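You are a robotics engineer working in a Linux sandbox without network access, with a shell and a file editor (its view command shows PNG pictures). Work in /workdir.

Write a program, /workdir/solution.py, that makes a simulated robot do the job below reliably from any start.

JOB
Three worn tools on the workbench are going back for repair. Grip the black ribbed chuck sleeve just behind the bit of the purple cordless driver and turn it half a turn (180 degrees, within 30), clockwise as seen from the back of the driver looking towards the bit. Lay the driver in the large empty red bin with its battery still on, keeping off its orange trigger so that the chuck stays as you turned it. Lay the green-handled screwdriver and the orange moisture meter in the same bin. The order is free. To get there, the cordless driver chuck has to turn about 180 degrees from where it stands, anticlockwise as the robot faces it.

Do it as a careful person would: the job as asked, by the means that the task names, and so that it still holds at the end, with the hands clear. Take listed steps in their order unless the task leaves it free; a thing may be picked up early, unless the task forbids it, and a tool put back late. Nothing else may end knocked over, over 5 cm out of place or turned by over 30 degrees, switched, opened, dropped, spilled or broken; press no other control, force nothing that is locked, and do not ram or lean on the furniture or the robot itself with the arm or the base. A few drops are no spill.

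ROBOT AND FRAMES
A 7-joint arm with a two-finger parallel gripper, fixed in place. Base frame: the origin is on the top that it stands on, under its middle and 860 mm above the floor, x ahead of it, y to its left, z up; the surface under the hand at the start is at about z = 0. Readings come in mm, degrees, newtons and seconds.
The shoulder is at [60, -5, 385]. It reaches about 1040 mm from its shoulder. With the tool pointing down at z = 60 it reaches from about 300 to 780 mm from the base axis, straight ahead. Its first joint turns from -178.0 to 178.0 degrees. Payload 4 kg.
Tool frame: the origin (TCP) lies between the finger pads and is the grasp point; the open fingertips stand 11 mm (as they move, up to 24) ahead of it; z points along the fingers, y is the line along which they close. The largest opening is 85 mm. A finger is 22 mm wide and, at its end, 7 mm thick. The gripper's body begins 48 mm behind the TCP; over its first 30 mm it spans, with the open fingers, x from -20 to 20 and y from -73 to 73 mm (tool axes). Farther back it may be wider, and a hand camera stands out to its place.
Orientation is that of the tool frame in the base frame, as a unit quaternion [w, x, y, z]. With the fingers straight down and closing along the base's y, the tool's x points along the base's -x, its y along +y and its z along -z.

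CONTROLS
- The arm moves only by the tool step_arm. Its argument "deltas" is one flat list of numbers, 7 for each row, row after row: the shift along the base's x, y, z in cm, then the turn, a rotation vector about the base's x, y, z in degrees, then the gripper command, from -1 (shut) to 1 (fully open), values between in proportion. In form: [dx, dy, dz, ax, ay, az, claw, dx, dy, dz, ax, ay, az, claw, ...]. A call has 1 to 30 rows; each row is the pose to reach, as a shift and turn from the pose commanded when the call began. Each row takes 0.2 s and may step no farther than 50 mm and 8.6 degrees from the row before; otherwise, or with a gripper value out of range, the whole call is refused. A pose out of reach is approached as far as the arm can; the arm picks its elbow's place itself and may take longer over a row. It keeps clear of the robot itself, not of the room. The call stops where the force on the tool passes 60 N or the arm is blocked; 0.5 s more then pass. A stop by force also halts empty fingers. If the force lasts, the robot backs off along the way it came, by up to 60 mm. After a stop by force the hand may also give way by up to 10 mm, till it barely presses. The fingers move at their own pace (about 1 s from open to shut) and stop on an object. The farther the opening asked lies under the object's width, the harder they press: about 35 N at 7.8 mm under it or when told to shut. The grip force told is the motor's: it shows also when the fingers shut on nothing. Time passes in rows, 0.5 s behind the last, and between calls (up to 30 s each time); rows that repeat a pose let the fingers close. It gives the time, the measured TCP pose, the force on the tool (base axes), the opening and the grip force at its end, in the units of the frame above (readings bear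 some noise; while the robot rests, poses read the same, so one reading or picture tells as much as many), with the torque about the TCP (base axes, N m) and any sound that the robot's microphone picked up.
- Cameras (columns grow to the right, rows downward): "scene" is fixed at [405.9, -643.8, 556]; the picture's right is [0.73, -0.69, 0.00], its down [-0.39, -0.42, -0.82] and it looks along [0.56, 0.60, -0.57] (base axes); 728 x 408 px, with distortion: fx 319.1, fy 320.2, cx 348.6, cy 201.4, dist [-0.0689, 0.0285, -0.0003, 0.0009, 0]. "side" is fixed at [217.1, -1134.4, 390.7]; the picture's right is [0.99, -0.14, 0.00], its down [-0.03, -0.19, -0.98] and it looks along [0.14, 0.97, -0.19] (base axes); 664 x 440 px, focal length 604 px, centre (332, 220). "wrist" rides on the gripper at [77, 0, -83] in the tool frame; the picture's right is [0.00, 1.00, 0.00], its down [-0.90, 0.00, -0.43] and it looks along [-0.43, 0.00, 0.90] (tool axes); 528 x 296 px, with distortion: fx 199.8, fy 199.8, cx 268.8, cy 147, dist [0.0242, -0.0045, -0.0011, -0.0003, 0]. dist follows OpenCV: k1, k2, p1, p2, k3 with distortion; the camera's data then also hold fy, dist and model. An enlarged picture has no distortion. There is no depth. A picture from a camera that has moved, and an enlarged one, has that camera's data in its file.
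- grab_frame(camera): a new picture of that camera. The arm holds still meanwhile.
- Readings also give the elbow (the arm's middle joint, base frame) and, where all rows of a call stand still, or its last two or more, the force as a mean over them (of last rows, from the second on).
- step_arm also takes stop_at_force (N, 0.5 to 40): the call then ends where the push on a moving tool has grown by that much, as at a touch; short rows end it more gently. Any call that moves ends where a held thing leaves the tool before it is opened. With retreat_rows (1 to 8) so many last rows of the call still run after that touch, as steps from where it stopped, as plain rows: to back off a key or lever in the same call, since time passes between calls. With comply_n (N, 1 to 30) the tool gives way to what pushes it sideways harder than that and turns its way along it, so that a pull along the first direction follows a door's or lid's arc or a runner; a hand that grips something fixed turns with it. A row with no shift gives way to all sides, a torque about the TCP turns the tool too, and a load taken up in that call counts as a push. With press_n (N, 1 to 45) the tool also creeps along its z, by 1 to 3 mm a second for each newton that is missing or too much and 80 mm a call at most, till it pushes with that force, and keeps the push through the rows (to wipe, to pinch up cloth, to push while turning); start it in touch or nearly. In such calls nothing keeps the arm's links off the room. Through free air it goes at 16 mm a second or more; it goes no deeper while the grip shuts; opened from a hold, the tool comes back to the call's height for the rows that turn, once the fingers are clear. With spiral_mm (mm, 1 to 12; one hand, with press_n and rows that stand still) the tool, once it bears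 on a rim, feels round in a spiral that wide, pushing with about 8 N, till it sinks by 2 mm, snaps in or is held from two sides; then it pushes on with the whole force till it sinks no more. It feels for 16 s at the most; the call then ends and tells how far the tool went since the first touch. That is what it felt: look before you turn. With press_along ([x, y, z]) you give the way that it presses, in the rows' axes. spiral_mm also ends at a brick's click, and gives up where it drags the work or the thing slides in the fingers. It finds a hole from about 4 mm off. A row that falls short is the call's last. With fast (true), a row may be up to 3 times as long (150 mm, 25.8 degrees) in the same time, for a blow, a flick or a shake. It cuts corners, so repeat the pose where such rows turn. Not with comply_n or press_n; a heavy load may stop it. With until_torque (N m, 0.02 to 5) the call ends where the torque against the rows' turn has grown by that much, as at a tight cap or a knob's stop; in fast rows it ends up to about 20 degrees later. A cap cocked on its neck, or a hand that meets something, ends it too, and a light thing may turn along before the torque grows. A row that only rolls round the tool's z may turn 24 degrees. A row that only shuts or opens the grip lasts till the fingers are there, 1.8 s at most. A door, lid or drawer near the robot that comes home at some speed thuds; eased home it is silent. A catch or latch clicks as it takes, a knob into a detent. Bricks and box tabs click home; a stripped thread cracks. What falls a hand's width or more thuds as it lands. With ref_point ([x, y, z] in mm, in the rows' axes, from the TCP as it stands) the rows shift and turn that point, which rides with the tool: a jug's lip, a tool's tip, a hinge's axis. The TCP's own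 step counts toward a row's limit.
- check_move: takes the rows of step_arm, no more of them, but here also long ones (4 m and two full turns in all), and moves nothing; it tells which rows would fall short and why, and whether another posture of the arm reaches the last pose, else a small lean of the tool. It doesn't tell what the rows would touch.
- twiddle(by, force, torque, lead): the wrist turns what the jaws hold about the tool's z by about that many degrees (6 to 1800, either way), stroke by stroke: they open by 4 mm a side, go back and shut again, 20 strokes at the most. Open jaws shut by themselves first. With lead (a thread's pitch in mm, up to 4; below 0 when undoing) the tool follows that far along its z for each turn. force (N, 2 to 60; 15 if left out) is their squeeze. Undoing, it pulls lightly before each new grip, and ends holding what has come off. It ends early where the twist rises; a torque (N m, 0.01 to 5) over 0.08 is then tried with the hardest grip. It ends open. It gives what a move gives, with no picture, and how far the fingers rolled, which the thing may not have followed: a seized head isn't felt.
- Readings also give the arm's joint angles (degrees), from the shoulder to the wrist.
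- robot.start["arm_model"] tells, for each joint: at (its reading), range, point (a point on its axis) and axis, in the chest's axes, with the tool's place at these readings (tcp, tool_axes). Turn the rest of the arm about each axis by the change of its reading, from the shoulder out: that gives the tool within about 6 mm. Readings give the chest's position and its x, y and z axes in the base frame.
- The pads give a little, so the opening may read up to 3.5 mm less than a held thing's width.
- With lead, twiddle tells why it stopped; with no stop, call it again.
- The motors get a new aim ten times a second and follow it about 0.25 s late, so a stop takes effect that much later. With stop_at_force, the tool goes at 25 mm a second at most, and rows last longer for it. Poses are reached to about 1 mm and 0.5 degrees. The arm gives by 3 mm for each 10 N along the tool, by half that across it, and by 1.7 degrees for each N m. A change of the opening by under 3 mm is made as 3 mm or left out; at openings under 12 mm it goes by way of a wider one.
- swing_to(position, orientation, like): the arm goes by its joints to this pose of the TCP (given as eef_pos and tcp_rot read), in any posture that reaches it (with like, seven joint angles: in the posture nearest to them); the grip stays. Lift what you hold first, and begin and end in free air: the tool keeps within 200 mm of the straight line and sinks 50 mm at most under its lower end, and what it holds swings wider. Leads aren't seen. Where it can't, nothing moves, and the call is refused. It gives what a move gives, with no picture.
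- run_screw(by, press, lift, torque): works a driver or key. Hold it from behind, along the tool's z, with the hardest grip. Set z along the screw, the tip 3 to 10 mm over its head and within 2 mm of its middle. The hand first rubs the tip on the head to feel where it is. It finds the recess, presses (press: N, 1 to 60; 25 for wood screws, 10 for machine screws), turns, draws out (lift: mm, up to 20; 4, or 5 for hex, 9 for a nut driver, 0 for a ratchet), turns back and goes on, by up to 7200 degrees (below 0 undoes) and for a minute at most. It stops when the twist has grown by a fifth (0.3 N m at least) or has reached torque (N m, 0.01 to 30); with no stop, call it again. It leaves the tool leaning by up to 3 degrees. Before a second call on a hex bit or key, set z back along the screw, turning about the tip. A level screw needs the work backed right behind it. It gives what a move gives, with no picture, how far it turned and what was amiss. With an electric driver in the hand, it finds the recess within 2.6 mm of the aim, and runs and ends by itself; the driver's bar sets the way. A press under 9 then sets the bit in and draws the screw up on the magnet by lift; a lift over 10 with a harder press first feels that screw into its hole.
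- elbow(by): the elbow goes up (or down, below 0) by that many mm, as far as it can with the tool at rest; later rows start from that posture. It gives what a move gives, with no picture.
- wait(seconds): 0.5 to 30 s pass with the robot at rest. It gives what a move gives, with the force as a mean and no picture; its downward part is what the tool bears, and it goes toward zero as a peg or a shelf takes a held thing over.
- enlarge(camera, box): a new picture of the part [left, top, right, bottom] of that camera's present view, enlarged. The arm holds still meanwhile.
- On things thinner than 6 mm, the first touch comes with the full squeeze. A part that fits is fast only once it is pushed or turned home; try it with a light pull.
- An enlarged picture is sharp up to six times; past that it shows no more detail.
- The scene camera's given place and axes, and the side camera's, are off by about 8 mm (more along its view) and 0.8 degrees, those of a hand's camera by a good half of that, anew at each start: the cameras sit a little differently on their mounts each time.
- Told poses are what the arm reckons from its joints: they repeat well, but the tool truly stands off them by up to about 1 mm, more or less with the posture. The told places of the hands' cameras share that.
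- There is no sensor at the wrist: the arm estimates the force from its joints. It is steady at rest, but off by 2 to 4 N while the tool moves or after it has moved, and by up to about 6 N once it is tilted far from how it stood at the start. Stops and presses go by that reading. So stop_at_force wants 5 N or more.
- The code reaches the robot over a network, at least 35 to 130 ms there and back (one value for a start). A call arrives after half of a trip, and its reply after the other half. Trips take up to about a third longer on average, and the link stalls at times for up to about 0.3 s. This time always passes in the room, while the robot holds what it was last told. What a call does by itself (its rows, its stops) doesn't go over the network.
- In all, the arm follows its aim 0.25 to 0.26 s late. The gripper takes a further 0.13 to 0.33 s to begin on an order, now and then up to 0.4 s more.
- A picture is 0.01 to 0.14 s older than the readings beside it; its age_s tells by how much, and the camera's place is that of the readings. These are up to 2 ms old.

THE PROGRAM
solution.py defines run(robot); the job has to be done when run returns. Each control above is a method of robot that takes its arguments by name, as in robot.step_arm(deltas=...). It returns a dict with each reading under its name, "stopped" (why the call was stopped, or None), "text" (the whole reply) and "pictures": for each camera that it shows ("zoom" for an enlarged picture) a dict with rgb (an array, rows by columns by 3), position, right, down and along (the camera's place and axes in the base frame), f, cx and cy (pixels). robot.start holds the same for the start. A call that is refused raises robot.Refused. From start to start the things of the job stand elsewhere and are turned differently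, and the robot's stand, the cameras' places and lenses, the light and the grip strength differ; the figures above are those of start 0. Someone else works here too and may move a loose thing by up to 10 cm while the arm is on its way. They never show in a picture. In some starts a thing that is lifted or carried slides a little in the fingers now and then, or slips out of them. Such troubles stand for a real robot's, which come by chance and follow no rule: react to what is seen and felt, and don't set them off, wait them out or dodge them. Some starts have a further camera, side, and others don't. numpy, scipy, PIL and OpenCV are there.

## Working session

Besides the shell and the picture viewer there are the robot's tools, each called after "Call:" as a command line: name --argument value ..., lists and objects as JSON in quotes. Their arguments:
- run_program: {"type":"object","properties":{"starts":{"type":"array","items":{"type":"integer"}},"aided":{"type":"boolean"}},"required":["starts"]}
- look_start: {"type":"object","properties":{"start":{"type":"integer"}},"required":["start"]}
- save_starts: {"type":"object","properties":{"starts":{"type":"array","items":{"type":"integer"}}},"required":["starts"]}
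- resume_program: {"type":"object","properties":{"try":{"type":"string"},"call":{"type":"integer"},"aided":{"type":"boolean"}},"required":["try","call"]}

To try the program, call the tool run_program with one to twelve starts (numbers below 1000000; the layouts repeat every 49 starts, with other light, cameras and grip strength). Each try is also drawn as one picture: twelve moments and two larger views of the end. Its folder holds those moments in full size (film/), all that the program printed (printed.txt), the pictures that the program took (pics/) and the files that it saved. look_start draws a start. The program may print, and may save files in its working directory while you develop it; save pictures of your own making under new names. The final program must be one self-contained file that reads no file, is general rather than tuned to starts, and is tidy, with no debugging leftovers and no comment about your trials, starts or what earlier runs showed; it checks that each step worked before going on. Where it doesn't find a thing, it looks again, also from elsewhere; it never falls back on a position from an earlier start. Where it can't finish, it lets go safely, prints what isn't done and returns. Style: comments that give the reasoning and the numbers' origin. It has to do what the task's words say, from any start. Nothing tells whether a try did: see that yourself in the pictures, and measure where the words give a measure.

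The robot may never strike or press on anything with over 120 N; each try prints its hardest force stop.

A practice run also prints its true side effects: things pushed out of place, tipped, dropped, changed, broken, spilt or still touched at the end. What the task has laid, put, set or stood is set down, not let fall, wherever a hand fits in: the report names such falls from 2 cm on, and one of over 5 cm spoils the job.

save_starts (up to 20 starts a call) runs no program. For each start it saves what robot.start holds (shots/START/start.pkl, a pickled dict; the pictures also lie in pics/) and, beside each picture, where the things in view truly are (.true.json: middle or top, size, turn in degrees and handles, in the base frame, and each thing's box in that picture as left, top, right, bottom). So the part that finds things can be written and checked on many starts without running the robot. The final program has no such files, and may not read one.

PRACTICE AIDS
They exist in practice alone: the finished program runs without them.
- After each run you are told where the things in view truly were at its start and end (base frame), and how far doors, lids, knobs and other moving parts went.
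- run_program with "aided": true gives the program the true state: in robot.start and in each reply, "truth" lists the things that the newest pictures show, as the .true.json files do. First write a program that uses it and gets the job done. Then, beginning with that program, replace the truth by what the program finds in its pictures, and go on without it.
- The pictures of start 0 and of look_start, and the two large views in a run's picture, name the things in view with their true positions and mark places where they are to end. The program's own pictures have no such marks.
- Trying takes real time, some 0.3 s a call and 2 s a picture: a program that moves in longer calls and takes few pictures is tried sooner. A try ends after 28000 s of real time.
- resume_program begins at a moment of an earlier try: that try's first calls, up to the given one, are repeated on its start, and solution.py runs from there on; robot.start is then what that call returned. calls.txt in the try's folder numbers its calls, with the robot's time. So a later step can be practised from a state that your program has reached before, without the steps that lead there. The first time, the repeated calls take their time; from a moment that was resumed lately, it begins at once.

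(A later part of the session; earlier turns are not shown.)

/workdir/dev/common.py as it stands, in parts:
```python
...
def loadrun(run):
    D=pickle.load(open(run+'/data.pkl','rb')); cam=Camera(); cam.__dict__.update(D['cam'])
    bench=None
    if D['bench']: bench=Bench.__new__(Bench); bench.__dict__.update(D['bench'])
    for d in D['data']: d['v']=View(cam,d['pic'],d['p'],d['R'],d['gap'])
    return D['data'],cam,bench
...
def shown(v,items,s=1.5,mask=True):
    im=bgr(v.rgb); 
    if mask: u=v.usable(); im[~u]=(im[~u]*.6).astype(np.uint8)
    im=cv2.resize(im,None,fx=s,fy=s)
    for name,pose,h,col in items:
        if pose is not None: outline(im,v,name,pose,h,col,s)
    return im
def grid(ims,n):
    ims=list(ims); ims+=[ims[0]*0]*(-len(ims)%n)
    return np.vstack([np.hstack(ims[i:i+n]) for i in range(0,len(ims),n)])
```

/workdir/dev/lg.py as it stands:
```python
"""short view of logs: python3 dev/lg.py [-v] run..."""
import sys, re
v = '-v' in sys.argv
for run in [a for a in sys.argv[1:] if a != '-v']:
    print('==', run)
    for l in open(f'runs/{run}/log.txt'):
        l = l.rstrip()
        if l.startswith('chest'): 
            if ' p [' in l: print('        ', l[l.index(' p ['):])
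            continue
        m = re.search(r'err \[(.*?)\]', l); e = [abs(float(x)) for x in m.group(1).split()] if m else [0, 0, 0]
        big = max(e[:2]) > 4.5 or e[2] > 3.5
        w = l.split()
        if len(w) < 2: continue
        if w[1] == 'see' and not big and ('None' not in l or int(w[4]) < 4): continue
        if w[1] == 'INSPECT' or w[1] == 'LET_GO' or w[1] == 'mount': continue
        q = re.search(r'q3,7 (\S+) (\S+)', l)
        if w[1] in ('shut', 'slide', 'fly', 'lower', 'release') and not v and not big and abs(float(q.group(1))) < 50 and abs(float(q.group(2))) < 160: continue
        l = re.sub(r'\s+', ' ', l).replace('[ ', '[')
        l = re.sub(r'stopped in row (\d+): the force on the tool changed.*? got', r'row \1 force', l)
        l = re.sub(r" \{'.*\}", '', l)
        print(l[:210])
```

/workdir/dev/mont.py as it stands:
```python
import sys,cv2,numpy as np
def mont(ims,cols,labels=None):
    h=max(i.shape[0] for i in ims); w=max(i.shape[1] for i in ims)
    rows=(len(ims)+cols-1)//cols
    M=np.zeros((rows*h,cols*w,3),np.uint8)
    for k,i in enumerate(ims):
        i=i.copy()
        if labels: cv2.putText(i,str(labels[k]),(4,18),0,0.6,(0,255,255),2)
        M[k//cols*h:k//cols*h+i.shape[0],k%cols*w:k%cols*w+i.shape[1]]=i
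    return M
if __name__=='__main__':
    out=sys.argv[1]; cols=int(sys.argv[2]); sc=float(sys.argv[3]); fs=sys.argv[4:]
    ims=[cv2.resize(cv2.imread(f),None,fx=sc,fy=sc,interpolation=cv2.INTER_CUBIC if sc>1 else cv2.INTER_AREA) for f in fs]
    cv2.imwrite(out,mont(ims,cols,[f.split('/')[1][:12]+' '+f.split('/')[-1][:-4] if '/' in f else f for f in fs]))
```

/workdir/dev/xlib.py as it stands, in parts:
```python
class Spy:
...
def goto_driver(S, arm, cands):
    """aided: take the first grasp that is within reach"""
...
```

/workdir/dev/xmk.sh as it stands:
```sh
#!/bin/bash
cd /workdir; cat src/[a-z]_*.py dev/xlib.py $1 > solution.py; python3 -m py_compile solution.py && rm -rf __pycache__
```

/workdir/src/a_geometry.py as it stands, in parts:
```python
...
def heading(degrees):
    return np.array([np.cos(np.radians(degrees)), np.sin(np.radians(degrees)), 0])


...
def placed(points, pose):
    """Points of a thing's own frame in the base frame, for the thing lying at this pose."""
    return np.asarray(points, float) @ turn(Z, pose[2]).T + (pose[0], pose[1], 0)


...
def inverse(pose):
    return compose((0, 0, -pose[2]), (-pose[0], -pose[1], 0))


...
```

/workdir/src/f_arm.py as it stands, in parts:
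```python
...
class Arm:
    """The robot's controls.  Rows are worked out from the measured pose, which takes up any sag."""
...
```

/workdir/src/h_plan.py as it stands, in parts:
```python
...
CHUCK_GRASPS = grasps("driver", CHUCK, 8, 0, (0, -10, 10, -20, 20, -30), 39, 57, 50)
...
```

```bash
cd /workdir && python3 dev/lg.py -v 025_start9 2>/dev/null| sed -n 25,36p; sed -n 140,153p runs/025_start3/calls.txt | tr '\n' ';'; echo; python3 dev/lg.py 025_start5 025_start35 025_start7 025_start24 025_start1 025_start16 025_start37 | grep -v -e SURVEY -e 'WORK PL' -e 'TURN_' | cut -c1-175
```

```text
 223 fly p [17.6 -319.8 44.9] att [-85.4 -12.8 0.1] F [0.5, -0.5, -1.8] gap 56.1 q3,7 -21 -26 M [0.11, 0.2, 0.15] err [-4.6 -0.4 -0.5] z34 tilt0
 223 see meter pic 31 [14.6 -279. -85. ] err [-5. 0. -0.] z33 tilt0
 227 lower p [16.9 -320.9 25.7] att [-86. -13. -0.] F [-0.1, 0.7, 2.5] gap 56.1 q3,7 -19 -27 M [-0.07, -0.02, 0.11] err [-6.5 -0.3 0.5] z14 tilt0
 229 release p [17. -320.9 25.6] att [-86. -12.9 0. ] F [-0.1, -0.2, 0.0] gap 70.5 q3,7 -19 -28 M [0.02, 0.04, 0.11]
 237 CARRY #109 score 6 meter spot [-10 0] az 0 lean -13 open 76 way 1 to [13.9 -283.4 -85.5] target [-120.9 -708. 130.5]
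 249 shut p [12.9 -273.6 25.4] att [-85.5 -12.6 -0.1] F [1.1, 0.1, -0.1] gap 56.1 q3,7 1 5 M [0.11, 0.23, 0.23] err [-3.4 0.3 0.5] z14 tilt0
 249 slide p [12.9 -273.6 25.4] att [-85.5 -12.6 -0.1] F [1.1, 0.1, -0.1] gap 56.1 q3,7 1 5 M [0.11, 0.23, 0.23] err [-3.8 -0.4 0.3] z14 tilt0
 259 fly p [-116.3 -714.4 108.9] att [130.6 -12.9 0.3] F [-1.0, 1.7, -1.7] gap 56.1 q3,7 25 -107 M [-0.09, 0.17, 0.13] err [-3.1 0.3 -0.6] z98 tilt1
 262 stop: row 3 force p [-115.8, -716.8, 93.3] F [0.1, 0.6, -2.5] q [-101.7, 73.8, 24.8, 38.6, -38.8, 66.0, -106.3] gap 56.1
 271 fly p [14.1 -271.4 45. ] att [-85.8 -12.7 -0.5] F [0.1, 0.5, -1.4] gap 56.1 q3,7 2 5 M [0.04, 0.06, 0.11] err [-1.5 -1.5 -0. ] z33 tilt3
 275 lower p [13.9 -273.2 25.7] att [-85.8 -12.4 0. ] F [-1.4, 0.6, 3.3] gap 56.1 q3,7 1 6 M [-0.27, -0.12, 0.04] err [-3.6 -1.3 0.4] z14 tilt0
 275 TROUBLE the meter met something 64 mm above its place
140 327.9 s step_arm;141 330.1 s step_arm;142 336.8 s step_arm;143 343.4 s step_arm;144 350.0 s step_arm;145 356.6 s step_arm;146 363.2 s step_arm;147 369.8 s step_arm;148 376.4 s step_arm;149 383.0 s step_arm;150 389.6 s step_arm;151 390.5 s step_arm;152 392.5 s step_arm;153 394.6 s step_arm;
== 025_start5
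 10 see bin pic 0 [773.9 -39. 87.9] err [-0.8 -5.1 -0.1]
 20 see driver pic 2 [750.3 480. -180. ] err [-1.3 5. 0. ] z34 tilt90
 87 CARRY #42 score 12 screwdriver spot [15 0] az 0 lean 0 open 54 way 1 to [438.8 26.6 -63.1] target [438.8 26.6 -93.1]
 144 DRAG #62 score 25 bin spot [60. 168.] az 180 lean 0 open 30 way 2 to [680.4 2.8 87.9] target None
 173 CARRY #75 score 10 screwdriver spot [15 0] az 0 lean -13 open 44 way 1 to [438.9 24.3 -93.2] target [791.1 42.1 142.4]
 200 see bin pic 28 [681. 4.2 87.1] err [-5.2 -0.3 0.1]
 219 see meter pic 29 [524.7 336. -155.2] err [-1.1 -0.6 -4.2] z14 tilt0
 219 see driver pic 29 [750.3 489.7 -179.5] err [-1.3 -4.7 0.5] z34 tilt90
 225 CARRY #97 score 15 meter spot [8 0] az 180 lean 0 open 76 way 3 to [523.1 312.7 -150.8] target [669.1 62.9 -48.6]
 242 stop: stopped in row 12: the held thing left the tool; the commanded pose is now the measured one p [567.9, 254.1, 97.5] F [-2.1, -1.5, 1.3] q [8.3, 60.8, -35.3, 78.7, 39
 242 TROUBLE the arm stopped at [568. 254. 98.]: stopped in row 12: the held thing left the tool; the commanded pose is now the measured one
 251 CARRY #113 score 15 meter spot [8 0] az 0 lean 0 open 76 way 1 to [559.2 277.5 -121.9] target [669.1 62.9 -48.6]
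 290 DRAG #133 score 24 driver spot [110 85] az 0 lean 0 open 57 way 2 to [623.4 386.8 -179.7] target None
 302 shut p [642.3 400. 42.5] att [-179.9 -0. -0.1] F [-2.8, -4.1, 0.6] gap 38.0 q3,7 -53 131 M [0.07, -0.04, -0.08] err [-0.6 -0.2 0.3] z34 tilt90
 361 slide p [516.4 307.2 43.4] att [-179.7 -0.5 -0.2] F [3.0, 2.7, 1.9] gap 38.0 q3,7 -51 104 M [0.09, 0.08, -0.33] err [1.1 0.7 0.4] z34 tilt90
 363 release p [516.4 307.2 43.4] att [-179.7 -0.5 -0.2] F [0.7, -0.5, 1.9] gap 57.3 q3,7 -51 104 M [0.18, 0.11, -0.14]
 414 CARRY #171 score 19 driver spot [0 -2] az 264 lean 24 open 72 way 4 to [585.2 354.9 -203.6] target [680.2 -66.3 88.4]
 470 lower p [686.7 -66.4 48.5] att [-9.2 24.4 0.3] F [-8.4, -0.5, 4.9] gap 43.9 q3,7 1 -11 M [0.06, 0.1, 0.13] turned 181 true 179.4 err [-1. 4.6 1.4] z38 tilt90
 478 DRAG #193 score 24 bin spot [20. 168.] az 180 lean 0 open 30 way 2 to [771.7 -38.4 87.1] target None
 534 END turned 180.65628927821464 true 179.4 home [777.7 -38.8 87.6] cpu 47
== 025_start35
 6 see bin pic 0 [7.9 -907.5 -89.8] err [-12.5 -8.9 0.2]
 17 see driver pic 2 [496.6 -802.8 91.3] err [-3.8 -11.6 1.3] z34 tilt90
 84 CARRY #42 score 19 meter spot [8 0] az 0 lean 0 open 76 way 1 to [66.7 -609.1 -130. ] target [276.7 -609.1 -130. ]
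 129 see meter pic 20 [274.3 -616.8 -128.6] err [6.3 3.1 1.4] z19 tilt0
 132 stop: row 3 force p [274.2, -607.1, 35.4] F [0.0, 3.7, -0.9] q [-77.7, 70.6, -17.2, 57.6, 19.9, 54.2, -71.2] gap 55.9
 132 lower p [274.2 -607.1 35.4] att [-131.1 -0.1 0. ] F [0.0, 3.7, -0.9] gap 55.9 q3,7 -17 -71 M [-0.6, 0.17, -0.13] err [7.8 2.9 0.8] z14 tilt0
 146 DRAG #62 score 20 bin spot [-148. 0.] az 270 lean 0 open 30 way 2 to [-0.3 -629.5 -90.3] target None
 184 CARRY #75 score 16 screwdriver spot [15 0] az 180 lean -13 open 54 way 1 to [46.2 -312.2 73.9] target [-109.8 -680.3 -34.7]
 200 stop: stopped in row 7: the held thing left the tool; the commanded pose is now the measured one p [49.8, -309.0, 134.0] F [0.9, 2.6, -0.2] q [-122.0, 44.0, -39.2, 118.9,
 200 TROUBLE the arm stopped at [50. -309. 134.]: stopped in row 7: the held thing left the tool; the commanded pose is now the measured one
 209 CARRY #89 score 18 screwdriver spot [15 0] az 180 lean 0 open 54 way 1 to [38.2 -328.3 76.8] target [-109.8 -680.3 -34.7]
 226 stop: stopped in row 13: the held thing left the tool; the commanded pose is now the measured one p [10.9, -442.0, 114.7] F [2.3, 3.5, 0.9] q [-113.7, 46.3, -26.0, 105.6,
 226 TROUBLE the arm stopped at [11. -442. 115.]: stopped in row 13: the held thing left the tool; the commanded pose is now the measured one
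 236 CARRY #104 score 10 screwdriver spot [34 0] az 0 lean 0 open 44 way 1 to [-8.8 -443.5 50. ] target [-109.8 -680.3 -34.7]
 274 stop: row 5 force p [-80.9, -698.3, 32.6] F [0.2, 1.4, 2.5] q [-97.2, 82.2, 21.2, 27.2, -21.9, 72.8, 71.6] gap 28.9
 281 see screwdriver pic 35 [-106.1 -680.5 -31.3] err [2.2 -1.5 3.7] z19 tilt0
 287 CARRY #128 score 11 meter spot [8 0] az 0 lean 0 open 76 way 1 to [278.5 -602.5 -131.8] target [13.8 -695.6 134.3]
 305 fly p [8.1 -689.2 104.7] att [134.4 -0. 0.1] F [-0.5, 3.1, -1.7] gap 55.9 q3,7 58 -112 M [-0.27, -0.17, -0.05] err [-1.9 0.4 0.4] z93 tilt0
 311 lower p [7.7 -688.6 29.4] att [134. -0.1 -0. ] F [0.0, 0.5, 2.9] gap 55.9 q3,7 55 -112 M [-0.09, 0.03, -0.12] err [-1. 1. 0.1] z18 tilt0
 313 release p [7.2 -688.7 27.6] att [134. -0.1 -0. ] F [0.5, 2.1, -0.1] gap 70.5 q3,7 55 -112 M [-0.15, 0.16, -0.08]
 323 DRAG #147 score 12 driver spot [110 85] az 180 lean 10 open 57 way 2 to [343.2 -619.4 90.2] target None
 486 CARRY #201 score 19 driver spot [0 -2] az 264 lean 24 open 72 way 14 to [255.2 -596.4 -5.8] target [-0.1 -566.1 -89.2]
 619 fly p [-1.1 -569.2 111.9] att [175.2 24.3 0.6] F [0.4, -0.3, -14.9] gap 44.0 q3,7 70 -68 M [0.28, -0.11, -0.2] turned 180 true 177.7 err [-3.4 -1.3 -0.3] z104 tilt88
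 626 lower p [-3.8 -570.9 45.3] att [175.1 23.5 0.4] F [-0.1, 4.7, 2.4] gap 44.0 q3,7 67 -68 M [0.22, -0.2, 0.0] turned 180 true 177.7 err [-5.2 2.2 -0.2] z38 tilt90
 629 release p [-3.4 -569.5 44.9] att [175.1 23.7 0.3] F [0.1, -0.3, 0.7] gap 58.9 q3,7 67 -68 M [0.2, -0.03, -0.02] turned 180 true 177.7
 640 DRAG #237 score 21 bin spot [-148. 0.] az 270 lean 0 open 30 way 2 to [-9.9 -884.5 -89.9] target None
 752 END turned 179.8458746633339 true 177.7 home [-0.3 -895.5 -90.3] cpu 54
== 025_start7
 78 see screwdriver pic 15 [407.9 -6.1 157.4] err [0. 0.2 -3.6] z15 tilt0
 86 CARRY #42 score 11 meter spot [8 0] az 0 lean 0 open 76 way 1 to [566.1 186.4 70.2] target [506.1 186.4 70.2]
 119 see meter pic 18 [625.5 100.9 95.4] err [-70.4 -11.8 32.4] z14 tilt0
 119 TROUBLE the meter does not show under the hand as it should
 135 CARRY #56 score 17 meter spot [8 0] az 0 lean 0 open 76 way 1 to [650.7 170.5 62.4] target [530.7 230.5 62.4]
 170 DRAG #77 score 25 bin spot [-60. 168.] az 180 lean 0 open 30 way 2 to [707.2 -9.8 71.8] target None
 207 CARRY #90 score 24 screwdriver spot [15 0] az 180 lean 13 open 54 way 1 to [407. -5.4 160. ] target [822.7 2.6 126.9]
 231 fly p [813.2 16.2 103.8] att [-50.2 12.8 0.2] F [0.6, -0.2, -1.5] gap 32.6 q3,7 -24 -66 M [-0.1, 0.1, -0.1] err [5.2 0.6 -0.3] z90 tilt0
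 231 see screwdriver pic 32 [821.2 3.7 126.7] err [5.9 1.6 -0.3] z89 tilt0
 236 lower p [815.8 14.6 33.3] att [-50.1 12.9 -0. ] F [0.1, 0.6, 2.8] gap 32.6 q3,7 -22 -66 M [-0.27, -0.02, 0.03] err [7.8 1.9 -0.2] z19 tilt0
 249 CARRY #111 score 15 meter spot [24 0] az 0 lean 0 open 76 way 1 to [530. 233.4 62.1] target [711. 56.1 -64.1]
 276 lower p [724.2 34.5 31.4] att [-64.6 -0.9 0.1] F [1.1, -0.1, 2.6] gap 56.1 q3,7 -28 -81 M [0.2, 0.39, 0.1] err [-5.5 -3.1 0.8] z19 tilt1
 288 DRAG #131 score 25 driver spot [110 85] az 0 lean 0 open 57 way 2 to [621. 386.7 -179.8] target None
 299 shut p [638.4 401.1 41.4] att [179.9 -0. 0.2] F [-1.2, -1.5, -0.4] gap 37.7 q3,7 -65 128 M [-0.17, -0.31, -0.12] err [1.8 -0.1 0.2] z34 tilt90
 358 slide p [514.4 304.9 43.1] att [-179.5 -0.2 -0.1] F [2.5, 2.1, -1.4] gap 38.1 q3,7 -62 100 M [0.05, -0.14, 0.03] err [1.4 1.4 -0.2] z34 tilt90
 360 release p [513.3 303.8 42.8] att [-179.5 0.3 -0.1] F [-0.1, 0.4, -0.7] gap 57.1 q3,7 -62 100 M [-0.05, -0.07, 0.02]
 416 CARRY #171 score 21 driver spot [0 -2] az 264 lean 24 open 72 way 4 to [581.9 350.3 -203.7] target [687. -71.5 73.4]
 479 DRAG #193 score 23 bin spot [-100. 168.] az 180 lean 0 open 30 way 2 to [911.9 -20. 72.4] target None
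 486 see bin pic 48 [708.1 -1.8 72.4] err [-6.9 -2.2 0.4]
 491 shut p [518.6 -45.6 76.2] att [-108. -0.2 -0. ] F [2.4, 0.2, -0.5] gap 4.1 q3,7 56 -47 M [0.01, 0.06, -0.19] turned 181 true 178.3 err [-0.9 -2.1 0.4]
 568 slide p [720.5 -58.4 76.4] att [-107.2 0.1 -0.2] F [-7.3, 0.8, 2.1] gap 4.1 q3,7 58 -77 M [0.02, 0.1, 0.34] turned 181 true 178.3 err [0.2 -0.9 -0.3]
 570 release p [720.5 -58.4 76.4] att [-107.2 0.1 -0.2] F [0.0, -0.5, -0.4] gap 29.9 q3,7 58 -77 M [-0.02, -0.01, 0.21] turned 181 true 178.3
 575 END turned 180.5781945760537 true 178.3 home [917.9 -10.1 71.8] cpu 48
== 025_start24
 9 see driver pic 0 [913.2 -213. 135. ] err [2.6 -9.9 0. ] z34 tilt90
 13 see bin pic 1 [675. -703.4 -145. ] err [-1.4 22.2 -4. ]
 84 DRAG #39 score 21 bin spot [20. -168.] az 360 lean 0 open 30 way 2 to [437.8 -486.3 -140.8] target None
 122 see bin pic 17 [666.3 -687.8 -141.3] err [-4.4 4.6 -0.3]
 127 shut p [544.3 -567.8 75.4] att [-141.1 -0.3 5.3] F [0.3, -0.6, 0.8] gap 5.3 q3,7 -3 -92 M [0.59, 0.24, -0.15] err [-3.9 -6.7 0.2]
 141 slide p [323.1 -372.8 77.1] att [-141.4 0.1 0.6] F [1.6, -0.9, -2.2] gap 4.0 q3,7 -4 -92 M [0.53, 0.2, 0.09] err [-3.1 -6.4 0.1]
 167 CARRY #56 score 20 screwdriver spot [15 0] az 0 lean -13 open 54 way 1 to [170.9 -161. -86.6] target [200.9 -221. -86.6]
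 176 see screwdriver pic 20 None
 176 TROUBLE the screwdriver does not show under the hand as it should
 189 CARRY #69 score 20 screwdriver spot [34 0] az 0 lean 0 open 54 way 1 to [202.9 -213.2 -86.3] target [542.9 -469.2 -96.2]
 232 CARRY #90 score 3 meter spot [38 0] az 180 lean 13 open 76 way 1 to [769.9 -350.7 135.9] target [476.1 -427.6 -121.9]
 278 DRAG #110 score 24 driver spot [110 85] az 180 lean 10 open 57 way 2 to [714.4 -196.4 135.5] target None
 414 see driver pic 36 [727.3 -190.1 136.3] err [1.1 -5.6 1.3] z34 tilt90
 414 CARRY #150 score 15 driver spot [0 -2] az 264 lean 24 open 72 way 6 to [662.3 -190.1 96.3] target [384.7 -534.3 37.1]
 497 DRAG #174 score 18 bin spot [100. -168.] az 360 lean 0 open 30 way 2 to [647.9 -682.8 -141.7] target None
 504 see bin pic 41 [449. -492.6 -141.2] err [-7.9 4.6 -0.2]
 614 slide p [470.6 -616.7 75.9] att [-141.4 0.1 3.5] F [-4.8, 5.1, 3.1] gap 5.0 q3,7 44 -76 M [0.54, 0.42, 0.33] turned 181 true 178.4 err [-5.2 -6.6 -0.6]
 623 see screwdriver pic 42 [751.1 -663.7 -95.8] err [-4.6 2.6 0.2] z19 tilt0
 623 see driver pic 42 [596. -729.4 38. ] err [4.7 0.6 0.4] z38 tilt90
 623 see bin pic 42 [649.6 -686.7 -140.8] err [-4.7 -1.7 0.2]
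 623 END turned 180.52330251540877 true 178.4 home [661.8 -682.3 -140.8] cpu 59
== 025_start1
 11 see bin pic 0 [590.5 -612.7 21.8] err [-16.4 -0.6 -4.2]
 81 DRAG #38 score 25 bin spot [-60. 168.] az 180 lean 0 open 30 way 2 to [478.8 -481. 26. ] target None
 150 CARRY #54 score 15 screwdriver spot [15 0] az 0 lean -26 open 54 way 1 to [98.2 -185.3 -25. ] target [158.2 -245.3 -25. ]
 185 CARRY #72 score 15 screwdriver spot [15 0] az 0 lean 0 open 54 way 1 to [156.2 -244.6 -24.9] target [582.4 -479.9 -108.7]
 226 CARRY #93 score 3 meter spot [8 0] az 180 lean 0 open 76 way 1 to [708.7 -309.2 103.9] target [523.2 -428.2 45.5]
 268 DRAG #112 score 23 driver spot [110 85] az 180 lean 0 open 57 way 2 to [712.8 -196.7 135.3] target None
 389 CARRY #151 score 13 driver spot [0 -2] az 264 lean 24 open 72 way 5 to [663.3 -170.7 112.2] target [411.2 -509.2 24.5]
 458 DRAG #173 score 24 bin spot [-100. 168.] az 180 lean 0 open 30 way 2 to [590.8 -612.5 26.5] target None
 470 shut p [318.9 -371.3 75.5] att [-153.8 0.1 0.1] F [-1.8, 1.7, -0.7] gap 4.0 q3,7 51 -45 M [-0.25, -0.04, -0.32] turned 180 true 177.1 err [-1.5 -1.6 0.5]
 535 slide p [430.9 -501.4 75.8] att [-153.1 0.3 -0.3] F [-4.2, 5.1, -0.1] gap 4.0 q3,7 53 -69 M [-0.03, 0.04, 0.18] turned 180 true 177.1 err [-2. -2.1 0.1]
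 538 release p [430.8 -501.3 75.7] att [-153.1 0.3 -0.3] F [-0.8, 0.3, -0.6] gap 30.0 q3,7 53 -69 M [-0.09, 0.0, 0.05] turned 180 true 177.1
 543 END turned 179.76168432555878 true 177.1 home [604.8 -607. 26. ] cpu 52
== 025_start16
 10 see bin pic 0 [711.1 -31. 97.1] err [-4.8 1.5 -0.9]
 79 CARRY #38 score 25 screwdriver spot [15 0] az 0 lean 0 open 54 way 1 to [424.2 190.2 -65. ] target [424.2 190.2 -95. ]
 144 DRAG #58 score 24 bin spot [-40. 168.] az 180 lean 0 open 30 way 2 to [670.7 -39.1 97.6] target None
 172 CARRY #71 score 25 screwdriver spot [15 0] az 0 lean 0 open 54 way 1 to [425. 190. -95.4] target [772.6 21.6 152.8]
 202 fly p [760.5 28.7 102.4] att [153.1 0.1 0.2] F [0.4, 0.0, -1.7] gap 33.1 q3,7 -51 136 M [-0.08, 0.16, 0.21] err [-2.7 0.7 -0.7] z90 tilt1
 208 lower p [757.7 27.9 31.6] att [153.2 0. -0.1] F [-1.2, 2.1, 1.5] gap 33.1 q3,7 -51 135 M [-0.34, 0.25, 0.27] err [-4.9 -0.9 -0.1] z19 tilt1
 209 release p [757.7 28. 29.9] att [153.2 0. -0.1] F [0.5, 1.1, -0.9] gap 46.0 q3,7 -51 135 M [-0.41, 0.13, 0.18]
 222 CARRY #93 score 17 meter spot [8 0] az 0 lean 0 open 76 way 1 to [646. 244.3 21.6] target [649.8 19.4 -38.2]
 258 DRAG #112 score 24 driver spot [110 85] az 0 lean 0 open 57 way 2 to [605.9 411. 180. ] target None
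 270 shut p [591.8 399.7 41.7] att [-179.7 0. 0.1] F [0.3, -1.9, -0.6] gap 38.0 q3,7 -51 120 M [-0.16, 0.22, 0.14] err [-2. 0.7 -0. ] z34 tilt90
 369 CARRY #148 score 21 driver spot [0 -2] az 264 lean 24 open 72 way 4 to [565.9 375.1 -195.7] target [681.2 -103.4 98.8]
 434 DRAG #169 score 19 bin spot [-20. 168.] az 180 lean 0 open 30 way 2 to [701.6 -34.5 97.5] target None
 466 END turned 179.76784923308836 true 178.6 home [712.6 -24.7 97.6] cpu 50
== 025_start37
 8 see driver pic 0 [793.4 489.2 -179.5] err [5.6 -4.2 0.5] z34 tilt90
 80 DRAG #39 score 24 bin spot [-20. 168.] az 180 lean 0 open 30 way 2 to [666.1 -18.3 84.4] target None
 137 CARRY #52 score 25 screwdriver spot [15 0] az 180 lean 0 open 54 way 1 to [409.9 -43.6 -166.3] target [777.4 21. 139.9]
 160 see screwdriver pic 22 [777.3 21.8 139.1] err [5.3 -0.5 -0.9] z91 tilt0
 166 lower p [768.5 28.7 31. ] att [-39.5 -0.1 0.2] F [0.7, 0.4, 1.8] gap 32.8 q3,7 -10 -45 M [0.0, 0.21, 0.08] err [5.1 1. -1. ] z19 tilt0
 180 CARRY #73 score 17 meter spot [8 0] az 180 lean 0 open 76 way 1 to [519.9 291.8 -127.6] target [656.5 46.8 -51.1]
 220 DRAG #92 score 24 driver spot [110 85] az 0 lean -10 open 57 way 2 to [638.8 359.1 -179.5] target None
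 359 CARRY #133 score 20 driver spot [0 -2] az 264 lean 12 open 72 way 8 to [583.6 312.7 -235.2] target [658.4 -82.5 85.9]
 460 DRAG #160 score 18 bin spot [-100. 168.] az 180 lean 0 open 30 way 2 to [856.1 -14.3 84.9] target None
 467 see bin pic 38 [666.2 -11.3 84.9] err [6.7 0.4 -0.1]
 551 END turned 179.7922556174355 true 179.0 home [862.1 -4.3 84.4] cpu 44
```

```bash
cd /workdir && grep -n "see driver" runs/025_start3/log.txt | tail -4; python3 - <<'E'
import sys; sys.path.insert(0,'dev')
from common import *
D,cam,bench=loadrun('runs/025_start3')
for k,d in enumerate(D):
    if d['call'] in range(130,160): print(k,d['call'],d['true']['driver'],d['T'].get('battery pack',{}).get('centre'), placed(d['T']['battery pack']['centre'],inverse(d['true']['driver'])))
ks=[k for k,d in enumerate(D) if d['call'] in range(135,157)]
cv2.imwrite('dev/m1.png',grid([shown(D[k]['v'],[('driver',D[k]['true']['driver'],0,(0,255,0))],1.2) for k in ks],2))
E
```

```text
91:  325      see driver pic 39 [ 153.   840.  -134.5] err [-3.5 -0.6  0.5] z34 tilt90
97:  398      see driver pic 40 [ 130.8  679.9 -134.8] err [-2.4  0.1 -0.6] z33 tilt90
102:  404      see driver pic 41 [ 131.6  679.7 -134.8] err [-2.8  0.8 -0.6] z33 tilt90
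112:  431      see driver pic 43 [ 130.8  679.9 -134.3] err [-2.4  0.1 -0.1] z33 tilt90
37 134 [ 150.9   837.11 -135.  ] [-127.0, 580.0, 84.0] [378.31 -14.7   84.  ]
38 136 [ 150.9   837.11 -135.  ] [-127.0, 580.0, 84.0] [378.31 -14.7   84.  ]
39 139 [ 150.9   837.11 -135.  ] [-127.0, 580.0, 84.0] [378.31 -14.7   84.  ]
40 155 [ 129.07  678.23 -134.19] [-127.0, 580.0, 84.0] [ 248.93 -115.12   84.  ]
41 157 [ 129.07  678.23 -134.19] [-127.0, 580.0, 84.0] [ 248.93 -115.12   84.  ]
```

View /workdir/dev/m1.png

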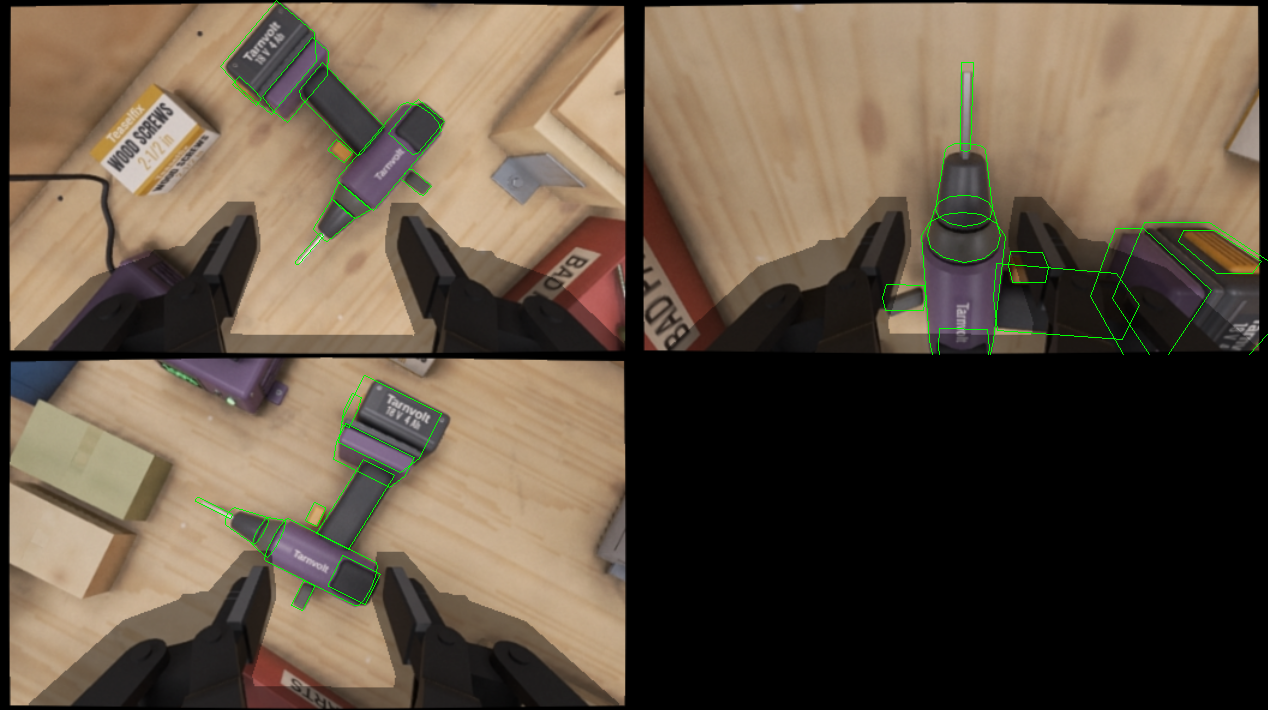

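```bash
cd /workdir && cat > dev/x3.py <<'E'
def run(robot):
    S = Spy(robot); arm = Arm(S)
    g, pose = goto_driver(S, arm, CHUCK_GRASPS)
    d = heading(pose[2] + 40); z = [0.0]
    def go(step, n): S.step_arm(deltas=np.ravel([[*(d * step * i / 10), 0, 0, 0, -1] for i in range(1, n + 1)]).tolist())
    def height(h):
        S.step_arm(deltas=np.ravel([[0, 0, (h - z[0]) * i / 120, 0, 0, 0, -1] for i in range(1, 13)] + [[0, 0, (h - z[0]) / 10, 0, 0, 0, -1]] * 2).tolist()); z[0] = h
        return 'dz %g Fz %.0f chuck z %s' % (h, S.last['wrist_force'][2], S.T['cordless driver chuck']['centre'][2])
    first = [7, -2][:: 1 if int(abs(robot.start['eef_pos'][2]) * 10) % 3 else -1]
    done = []
    for h, step in [(h, s) for s in (2, 5) for h in first] + [(0.5, 2), (0.5, 5)]:
        note = height(h)
        for k in range(5):
            go(step, 40 // step)
            if S.pop: print('ok', done, 'POP', note, step * 5, 'mm/s pass', k); return
            go(-2, 20)
            if S.pop: print('ok', done, 'POP going back', note, 'pass', k); return
        done.append((note, step * 5))
    print('no pop', done)
E
dev/xmk.sh dev/x3.py
```

```text
(no output)
```

Call:
run_program --starts '[3,4,0,8,11,10]' --aided true

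```text
start 3: the program ran to its end; ended at 83 s after 22 calls; force stops 0; side effects: driver chuck is still touched; picture: runs/026_start3/film.png
truly, at the start (base frame, mm): cordless driver chuck middle [132.0, 698.0, 34.0], turned to -0.0 degrees (shut 0.0, open 360.0); cross screwdriver middle [197.0, 218.0, 15.0], turned 40.0 degrees; bad parts bin top [520.0, 520.0, 4.0], turned -142.0 degrees; cordless driver middle [154.0, 815.0, 34.0], turned -135.0 degrees; moisture meter middle [315.0, 409.0, 14.0], turned 52.0 degrees; moisture meter power switch middle [347.0, 384.0, 44.0], turned to -0.0 degrees (shut 0.0, open 50.0)
truly, at the end (base frame, mm): cordless driver chuck middle [128.0, 658.0, 39.0], turned to -0.7 degrees (shut 0.0, open 360.0); cross screwdriver middle [197.0, 218.0, 15.0], turned 40.0 degrees; bad parts bin top [520.0, 520.0, 4.0], turned -142.0 degrees; cordless driver middle [150.0, 775.0, 35.0], turned -135.0 degrees; moisture meter middle [315.0, 409.0, 14.0], turned 52.0 degrees; cordless driver direction switch middle [233.0, 700.0, 43.0], turned to 0.0 degrees (shut 0.0, open 50.0); battery pack middle [70.0, 903.0, 34.0], turned -135.0 degrees; box of wood screws middle [-78.0, 813.0, 30.0], turned 43.0 degrees; battery pack middle [-127.0, 580.0, 84.0], turned 45.0 degrees; battery charger cord middle [-170.0, 745.0, 55.0]; treated block middle [-28.0, 368.0, 19.0], turned 46.0 degrees; first nail middle [428.0, 817.0, 102.0], slid to 0.0 (shut 0.0, open 25.0); moisture meter power switch middle [347.0, 384.0, 44.0], turned to -0.0 degrees (shut 0.0, open 50.0); battery charger plug middle [-177.0, 785.0, 200.0], turned 45.0 degrees; black screw middle [470.0, 760.0, 102.0], slid to 0.0 (shut 0.0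, open 25.0); pine block middle [49.0, 290.0, 19.0], turned 46.0 degrees
truly, parts that move: cordless driver chuck turns from 0 (shut) to 360 (open) degrees: -0 at the start, -0.7 to 0.5 on the way, -0.7 at the end; moisture meter power switch turns from 0 (shut) to 50 (open) degrees: -0 at the start, -0 to -0 on the way, -0 at the end; cordless driver direction switch turns from 0 (shut) to 50 (open) degrees: 0 at the start, 0 to 0 on the way, 0 at the end; first nail slides from 0 (shut) to 25 (open) mm: 0 at the start, 0 to 0 on the way, 0 at the end; black screw slides from 0 (shut) to 25 (open) mm: 0 at the start, 0 to 0 on the way, 0 at the end; label printer text dial turns from 0 (shut) to 120 (open) degrees: 0 at the start, 0 to 0 on the way, 0 at the end; second nail slides from 0 (shut) to 25 (open) mm: 0 at the start, 0 to 0 on the way, 0 at the end; cordless driver trigger slides from 0 (shut) to 8 (open) mm: -0 at the start, -0 to -0 on the way, -0 at the end
r 842 lean 0 az 0 gap 37.8 force 24
    ['heard: pop']
ok [('dz -2 Fz 4 chuck z 34.0', 10)] POP dz 7 Fz -7 chuck z 40.0 10 mm/s pass 1

start 4: the program ran to its end; ended at 59 s after 14 calls; force stops 0; side effects: pack came off; driver chuck is still touched; picture: runs/026_start4/film.png
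truly, at the start (base frame, mm): cordless driver chuck middle [637.0, 400.0, 34.0], turned to -0.0 degrees (shut 0.0, open 360.0); cross screwdriver middle [590.0, 11.0, 15.0], turned 76.0 degrees; bad parts bin top [892.0, 0.0, 4.0], turned 74.0 degrees; cordless driver middle [735.0, 467.0, 34.0], turned 180.0 degrees; moisture meter middle [555.0, 208.0, 14.0], turned -140.0 degrees
truly, at the end (base frame, mm): cordless driver chuck middle [607.0, 375.0, 33.0], turned to -0.6 degrees (shut 0.0, open 360.0); cross screwdriver middle [590.0, 11.0, 15.0], turned 76.0 degrees; bad parts bin top [892.0, 0.0, 4.0], turned 74.0 degrees; cordless driver middle [705.0, 443.0, 33.0], turned -180.0 degrees; moisture meter middle [555.0, 208.0, 14.0], turned -140.0 degrees; cordless driver trigger middle [680.0, 424.0, 33.0], slid to -0.0 (shut 0.0, open 8.0); cordless driver direction switch middle [710.0, 330.0, 41.0], turned to 0.0 degrees (shut 0.0, open 50.0); moisture meter power switch middle [529.0, 239.0, 44.0], turned to -0.0 degrees (shut 0.0, open 50.0); battery pack middle [721.0, 574.0, 34.0], turned 179.0 degrees; box of wood screws middle [570.0, 630.0, 30.0], turned -2.0 degrees; battery pack middle [370.0, 500.0, 84.0], turned 0.0 degrees; battery charger cord middle [457.0, 647.0, 55.0]; treated block middle [290.0, 280.0, 19.0], turned 1.0 degrees; first nail middle [930.0, 275.0, 102.0], slid to 0.0 (shut 0.0, open 25.0); black screw middle [920.0, 205.0, 102.0], slid to 0.0 (shut 0.0, open 25.0); battery charger plug middle [480.0, 680.0, 200.0], turned 0.0 degrees
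truly, parts that move: cordless driver chuck turns from 0 (shut) to 360 (open) degrees: -0 at the start, -0.6 to 0.1 on the way, -0.6 at the end; cordless driver direction switch turns from 0 (shut) to 50 (open) degrees: 0 at the start, 0 to 0 on the way, 0 at the end; cordless driver trigger slides from 0 (shut) to 8 (open) mm: -0 at the start, -0 to -0 on the way, -0 at the end; moisture meter power switch turns from 0 (shut) to 50 (open) degrees: -0 at the start, -0 to -0 on the way, -0 at the end; first nail slides from 0 (shut) to 25 (open) mm: 0 at the start, 0 to 0 on the way, 0 at the end; black screw slides from 0 (shut) to 25 (open) mm: 0 at the start, 0 to 0 on the way, 0 at the end; label printer text dial turns from 0 (shut) to 120 (open) degrees: 0 at the start, 0 to 0 on the way, 0 at the end
r 843 lean 0 az 0 gap 37.6 force 33
    ['heard: pop']
ok [] POP dz -2 Fz 4 chuck z 34.0 10 mm/s pass 3

start 0: the program ran to its end; ended at 99 s after 26 calls; force stops 0; side effects: pack came off; driver chuck is still touched; picture: runs/026_start0/film.png
truly, at the start (base frame, mm): cordless driver chuck middle [537.0, 400.0, 34.0], turned to -0.0 degrees (shut 0.0, open 360.0); cross screwdriver middle [290.0, -85.0, 15.0], turned 23.0 degrees; bad parts bin top [772.0, -6.0, 4.0], turned 172.0 degrees; cordless driver middle [635.0, 467.0, 34.0], turned 180.0 degrees; moisture meter middle [608.0, 275.0, 14.0], turned -115.0 degrees; moisture meter power switch middle [571.0, 292.0, 44.0], turned to -0.0 degrees (shut 0.0, open 50.0); pine block middle [190.0, 170.0, 19.0], turned 1.0 degrees; cordless driver direction switch middle [640.0, 354.0, 40.0], turned to 0.0 degrees (shut 0.0, open 50.0); treated block middle [190.0, 280.0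, 19.0], turned 1.0 degrees; cordless driver trigger middle [610.0, 449.0, 34.0], slid to -0.0 (shut 0.0, open 8.0); battery pack middle [270.0, 500.0, 84.0], turned 0.0 degrees; black screw middle [820.0, 205.0, 102.0], slid to 0.0 (shut 0.0, open 25.0)
truly, at the end (base frame, mm): cordless driver chuck middle [507.0, 374.0, 37.0], turned to -0.8 degrees (shut 0.0, open 360.0); cross screwdriver middle [290.0, -85.0, 15.0], turned 23.0 degrees; bad parts bin top [772.0, -6.0, 4.0], turned 172.0 degrees; cordless driver middle [604.0, 441.0, 34.0], turned -180.0 degrees; moisture meter middle [608.0, 275.0, 14.0], turned -115.0 degrees; moisture meter power switch middle [571.0, 292.0, 44.0], turned to -0.0 degrees (shut 0.0, open 50.0); cordless driver direction switch middle [610.0, 329.0, 43.0], turned to 0.0 degrees (shut 0.0, open 50.0); battery pack middle [626.0, 578.0, 34.0], turned 180.0 degrees; box of wood screws middle [470.0, 630.0, 30.0], turned -2.0 degrees; battery pack middle [270.0, 500.0, 84.0], turned 0.0 degrees; battery charger cord middle [357.0, 647.0, 55.0]; treated block middle [190.0, 280.0, 19.0], turned 1.0 degrees; battery charger plug middle [380.0, 680.0, 200.0], turned 0.0 degrees; pine block middle [190.0, 170.0, 19.0], turned 1.0 degrees; label printer text dial middle [875.0, 558.0, 82.0], turned to 0.0 degrees (shut 0.0, open 120.0); label printer cord middle [827.0, 658.0, 57.0]
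truly, parts that move: cordless driver chuck turns from 0 (shut) to 360 (open) degrees: -0 at the start, -0.8 to 0.5 on the way, -0.8 at the end; moisture meter power switch turns from 0 (shut) to 50 (open) degrees: -0 at the start, -0 to -0 on the way, -0 at the end; cordless driver direction switch turns from 0 (shut) to 50 (open) degrees: 0 at the start, 0 to 0 on the way, 0 at the end; cordless driver trigger slides from 0 (shut) to 8 (open) mm: -0 at the start, -0 to -0 on the way, -0 at the end; black screw slides from 0 (shut) to 25 (open) mm: 0 at the start, 0 to 0 on the way, 0 at the end; first nail slides from 0 (shut) to 25 (open) mm: 0 at the start, 0 to 0 on the way, 0 at the end; label printer text dial turns from 0 (shut) to 120 (open) degrees: 0 at the start, 0 to 0 on the way, 0 at the end
r 763 lean 0 az 0 gap 37.5 force 35
    ['heard: pop']
ok [('dz -2 Fz 1 chuck z 33.0', 10)] POP dz 7 Fz -7 chuck z 40.0 10 mm/s pass 3

start 8: the program ran to its end; ended at 43 s after 11 calls; force stops 0; side effects: pack came off; driver chuck is still touched; picture: runs/026_start8/film.png
truly, at the start (base frame, mm): cordless driver chuck middle [587.0, 400.0, 34.0], turned to -0.0 degrees (shut 0.0, open 360.0); cross screwdriver middle [503.0, 29.0, 15.0], turned -157.0 degrees; bad parts bin top [817.0, -15.0, 4.0], turned 179.0 degrees; cordless driver middle [685.0, 467.0, 34.0], turned 180.0 degrees; moisture meter middle [546.0, 283.0, 14.0], turned -92.0 degrees
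truly, at the end (base frame, mm): cordless driver chuck middle [557.0, 374.0, 38.0], turned to -0.8 degrees (shut 0.0, open 360.0); cross screwdriver middle [503.0, 29.0, 15.0], turned -157.0 degrees; bad parts bin top [817.0, -15.0, 4.0], turned 179.0 degrees; cordless driver middle [655.0, 441.0, 35.0], turned 180.0 degrees; moisture meter middle [546.0, 283.0, 14.0], turned -92.0 degrees; cordless driver trigger middle [630.0, 422.0, 36.0], slid to -0.0 (shut 0.0, open 8.0); moisture meter power switch middle [505.0, 284.0, 44.0], turned to -0.0 degrees (shut 0.0, open 50.0); cordless driver direction switch middle [660.0, 328.0, 43.0], turned to 0.0 degrees (shut 0.0, open 50.0); battery pack middle [665.0, 567.0, 34.0], turned 179.0 degrees; box of wood screws middle [520.0, 630.0, 30.0], turned -2.0 degrees; battery pack middle [320.0, 500.0, 84.0], turned 0.0 degrees; treated block middle [240.0, 280.0, 19.0], turned 1.0 degrees; first nail middle [880.0, 275.0, 102.0], slid to 0.0 (shut 0.0, open 25.0); black screw middle [870.0, 205.0, 102.0], slid to 0.0 (shut 0.0, open 25.0); pine block middle [240.0, 170.0, 19.0], turned 1.0 degrees; label printer text dial middle [925.0, 558.0, 82.0], turned to 0.0 degrees (shut 0.0, open 120.0)
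truly, parts that move: cordless driver chuck turns from 0 (shut) to 360 (open) degrees: -0 at the start, -0.9 to 0.2 on the way, -0.8 at the end; cordless driver trigger slides from 0 (shut) to 8 (open) mm: -0 at the start, -0 to -0 on the way, -0 at the end; cordless driver direction switch turns from 0 (shut) to 50 (open) degrees: 0 at the start, 0 to 0 on the way, 0 at the end; moisture meter power switch turns from 0 (shut) to 50 (open) degrees: -0 at the start, -0 to -0 on the way, -0 at the end; first nail slides from 0 (shut) to 25 (open) mm: 0 at the start, 0 to 0 on the way, 0 at the end; black screw slides from 0 (shut) to 25 (open) mm: 0 at the start, 0 to 0 on the way, 0 at the end; label printer text dial turns from 0 (shut) to 120 (open) degrees: 0 at the start, 0 to 0 on the way, 0 at the end; second nail slides from 0 (shut) to 25 (open) mm: 0 at the start, 0 to 0 on the way, 0 at the end
r 802 lean 0 az 0 gap 38.1 force 33
    ['heard: pop']
ok [] POP dz 7 Fz -7 chuck z 37.0 10 mm/s pass 1

start 11: the program ran to its end; ended at 62 s after 15 calls; force stops 0; side effects: pack came off; driver chuck is still touched; picture: runs/026_start11/film.png
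truly, at the start (base frame, mm): cordless driver chuck middle [637.0, 400.0, 34.0], turned to -0.0 degrees (shut 0.0, open 360.0); cross screwdriver middle [410.0, -84.0, 15.0], turned 10.0 degrees; bad parts bin top [835.0, -32.0, 4.0], turned 89.0 degrees; cordless driver middle [735.0, 467.0, 34.0], turned 180.0 degrees; moisture meter middle [500.0, 307.0, 14.0], turned -150.0 degrees
truly, at the end (base frame, mm): cordless driver chuck middle [606.0, 375.0, 37.0], turned to -1.3 degrees (shut 0.0, open 360.0); cross screwdriver middle [410.0, -84.0, 15.0], turned 10.0 degrees; bad parts bin top [835.0, -32.0, 4.0], turned 89.0 degrees; cordless driver middle [704.0, 443.0, 34.0], turned -179.0 degrees; moisture meter middle [500.0, 307.0, 14.0], turned -150.0 degrees; cordless driver trigger middle [679.0, 424.0, 35.0], slid to -0.0 (shut 0.0, open 8.0); cordless driver direction switch middle [710.0, 330.0, 42.0], turned to 0.0 degrees (shut 0.0, open 50.0); moisture meter power switch middle [480.0, 343.0, 44.0], turned to -0.0 degrees (shut 0.0, open 50.0); battery pack middle [732.0, 585.0, 34.0], turned -180.0 degrees; box of wood screws middle [570.0, 630.0, 30.0], turned -2.0 degrees; battery pack middle [370.0, 500.0, 84.0], turned 0.0 degrees; battery charger cord middle [457.0, 647.0, 55.0]; treated block middle [290.0, 280.0, 19.0], turned 1.0 degrees; first nail middle [930.0, 275.0, 102.0], slid to 0.0 (shut 0.0, open 25.0); battery charger plug middle [480.0, 680.0, 200.0], turned 0.0 degrees; black screw middle [920.0, 205.0, 102.0], slid to 0.0 (shut 0.0, open 25.0)
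truly, parts that move: cordless driver chuck turns from 0 (shut) to 360 (open) degrees: -0 at the start, -1.3 to -0 on the way, -1.3 at the end; moisture meter power switch turns from 0 (shut) to 50 (open) degrees: -0 at the start, -0 to -0 on the way, -0 at the end; cordless driver direction switch turns from 0 (shut) to 50 (open) degrees: 0 at the start, 0 to 0 on the way, 0 at the end; cordless driver trigger slides from 0 (shut) to 8 (open) mm: -0 at the start, -0 to -0 on the way, -0 at the end; first nail slides from 0 (shut) to 25 (open) mm: 0 at the start, 0 to 0 on the way, 0 at the end; black screw slides from 0 (shut) to 25 (open) mm: 0 at the start, 0 to 0 on the way, 0 at the end; label printer text dial turns from 0 (shut) to 120 (open) degrees: 0 at the start, 0 to 0 on the way, 0 at the end
r 843 lean 0 az 0 gap 38.1 force 37
    ['heard: pop']
ok [] POP dz 7 Fz -9 chuck z 37.0 10 mm/s pass 3

start 10: the program ran to its end; ended at 156 s after 42 calls; force stops 0; side effects: pack came off; driver chuck is still touched; picture: runs/026_start10/film.png
truly, at the start (base frame, mm): cordless driver chuck middle [537.0, 400.0, 34.0], turned to -0.0 degrees (shut 0.0, open 360.0); cross screwdriver middle [327.0, -44.0, 15.0], turned 120.0 degrees; bad parts bin top [644.0, 8.0, 4.0], turned 54.0 degrees; cordless driver middle [635.0, 467.0, 34.0], turned 180.0 degrees; moisture meter middle [440.0, 360.0, 14.0], turned 134.0 degrees; moisture meter power switch middle [470.0, 389.0, 44.0], turned to -0.0 degrees (shut 0.0, open 50.0); cordless driver direction switch middle [640.0, 354.0, 40.0], turned to 0.0 degrees (shut 0.0, open 50.0); parts bin middle [644.0, 8.0, 35.0], turned 54.0 degrees; black screw middle [820.0, 205.0,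 102.0], slid to 0.0 (shut 0.0, open 25.0); cordless driver trigger middle [610.0, 449.0, 34.0], slid to -0.0 (shut 0.0, open 8.0); pine block middle [190.0, 170.0, 19.0], turned 1.0 degrees; first nail middle [830.0, 275.0, 102.0], slid to 0.0 (shut 0.0, open 25.0); treated block middle [190.0, 280.0, 19.0], turned 1.0 degrees; brass screw middle [880.0, 205.0, 102.0], slid to 0.0 (shut 0.0, open 25.0); battery pack middle [270.0, 500.0, 84.0], turned 0.0 degrees
truly, at the end (base frame, mm): cordless driver chuck middle [506.0, 375.0, 38.0], turned to -0.7 degrees (shut 0.0, open 360.0); cross screwdriver middle [327.0, -44.0, 15.0], turned 120.0 degrees; bad parts bin top [644.0, 8.0, 4.0], turned 54.0 degrees; cordless driver middle [604.0, 442.0, 35.0], turned 180.0 degrees; moisture meter middle [408.0, 327.0, 14.0], turned 139.0 degrees; moisture meter power switch middle [435.0, 358.0, 44.0], turned to 0.1 degrees (shut 0.0, open 50.0); cordless driver trigger middle [579.0, 424.0, 35.0], slid to -0.0 (shut 0.0, open 8.0); cordless driver direction switch middle [609.0, 329.0, 43.0], turned to 0.0 degrees (shut 0.0, open 50.0); battery pack middle [629.0, 579.0, 34.0], turned 179.0 degrees; box of wood screws middle [470.0, 630.0, 30.0], turned -2.0 degrees; battery pack middle [270.0, 500.0, 84.0], turned 0.0 degrees; battery charger cord middle [357.0, 647.0, 55.0]; treated block middle [190.0, 280.0, 19.0], turned 1.0 degrees; first nail middle [830.0, 275.0, 102.0], slid to 0.0 (shut 0.0, open 25.0); battery charger plug middle [380.0, 680.0, 200.0], turned 0.0 degrees; black screw middle [820.0, 205.0, 102.0], slid to 0.0 (shut 0.0, open 25.0)
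truly, parts that move: cordless driver chuck turns from 0 (shut) to 360 (open) degrees: -0 at the start, -0.7 to 0.6 on the way, -0.7 at the end; moisture meter power switch turns from 0 (shut) to 50 (open) degrees: -0 at the start, -0 to 0.1 on the way, 0.1 at the end; cordless driver direction switch turns from 0 (shut) to 50 (open) degrees: 0 at the start, 0 to 0 on the way, 0 at the end; black screw slides from 0 (shut) to 25 (open) mm: 0 at the start, 0 to 0 on the way, 0 at the end; cordless driver trigger slides from 0 (shut) to 8 (open) mm: -0 at the start, -0 to -0 on the way, -0 at the end; first nail slides from 0 (shut) to 25 (open) mm: 0 at the start, 0 to 0 on the way, 0 at the end; brass screw slides from 0 (shut) to 25 (open) mm: 0 at the start, 0 to 0 on the way, 0 at the end; label printer text dial turns from 0 (shut) to 120 (open) degrees: 0 at the start, 0 to 0 on the way, 0 at the end
r 763 lean 0 az 0 gap 38.1 force 39
    ['heard: pop']
ok [('dz -2 Fz -0 chuck z 33.0', 10), ('dz 7 Fz -8 chuck z 40.0', 10), ('dz -2 Fz 5 chuck z 34.0', 25)] POP dz 7 Fz -9 chuck z 37.0 25 mm/s pass 0
```

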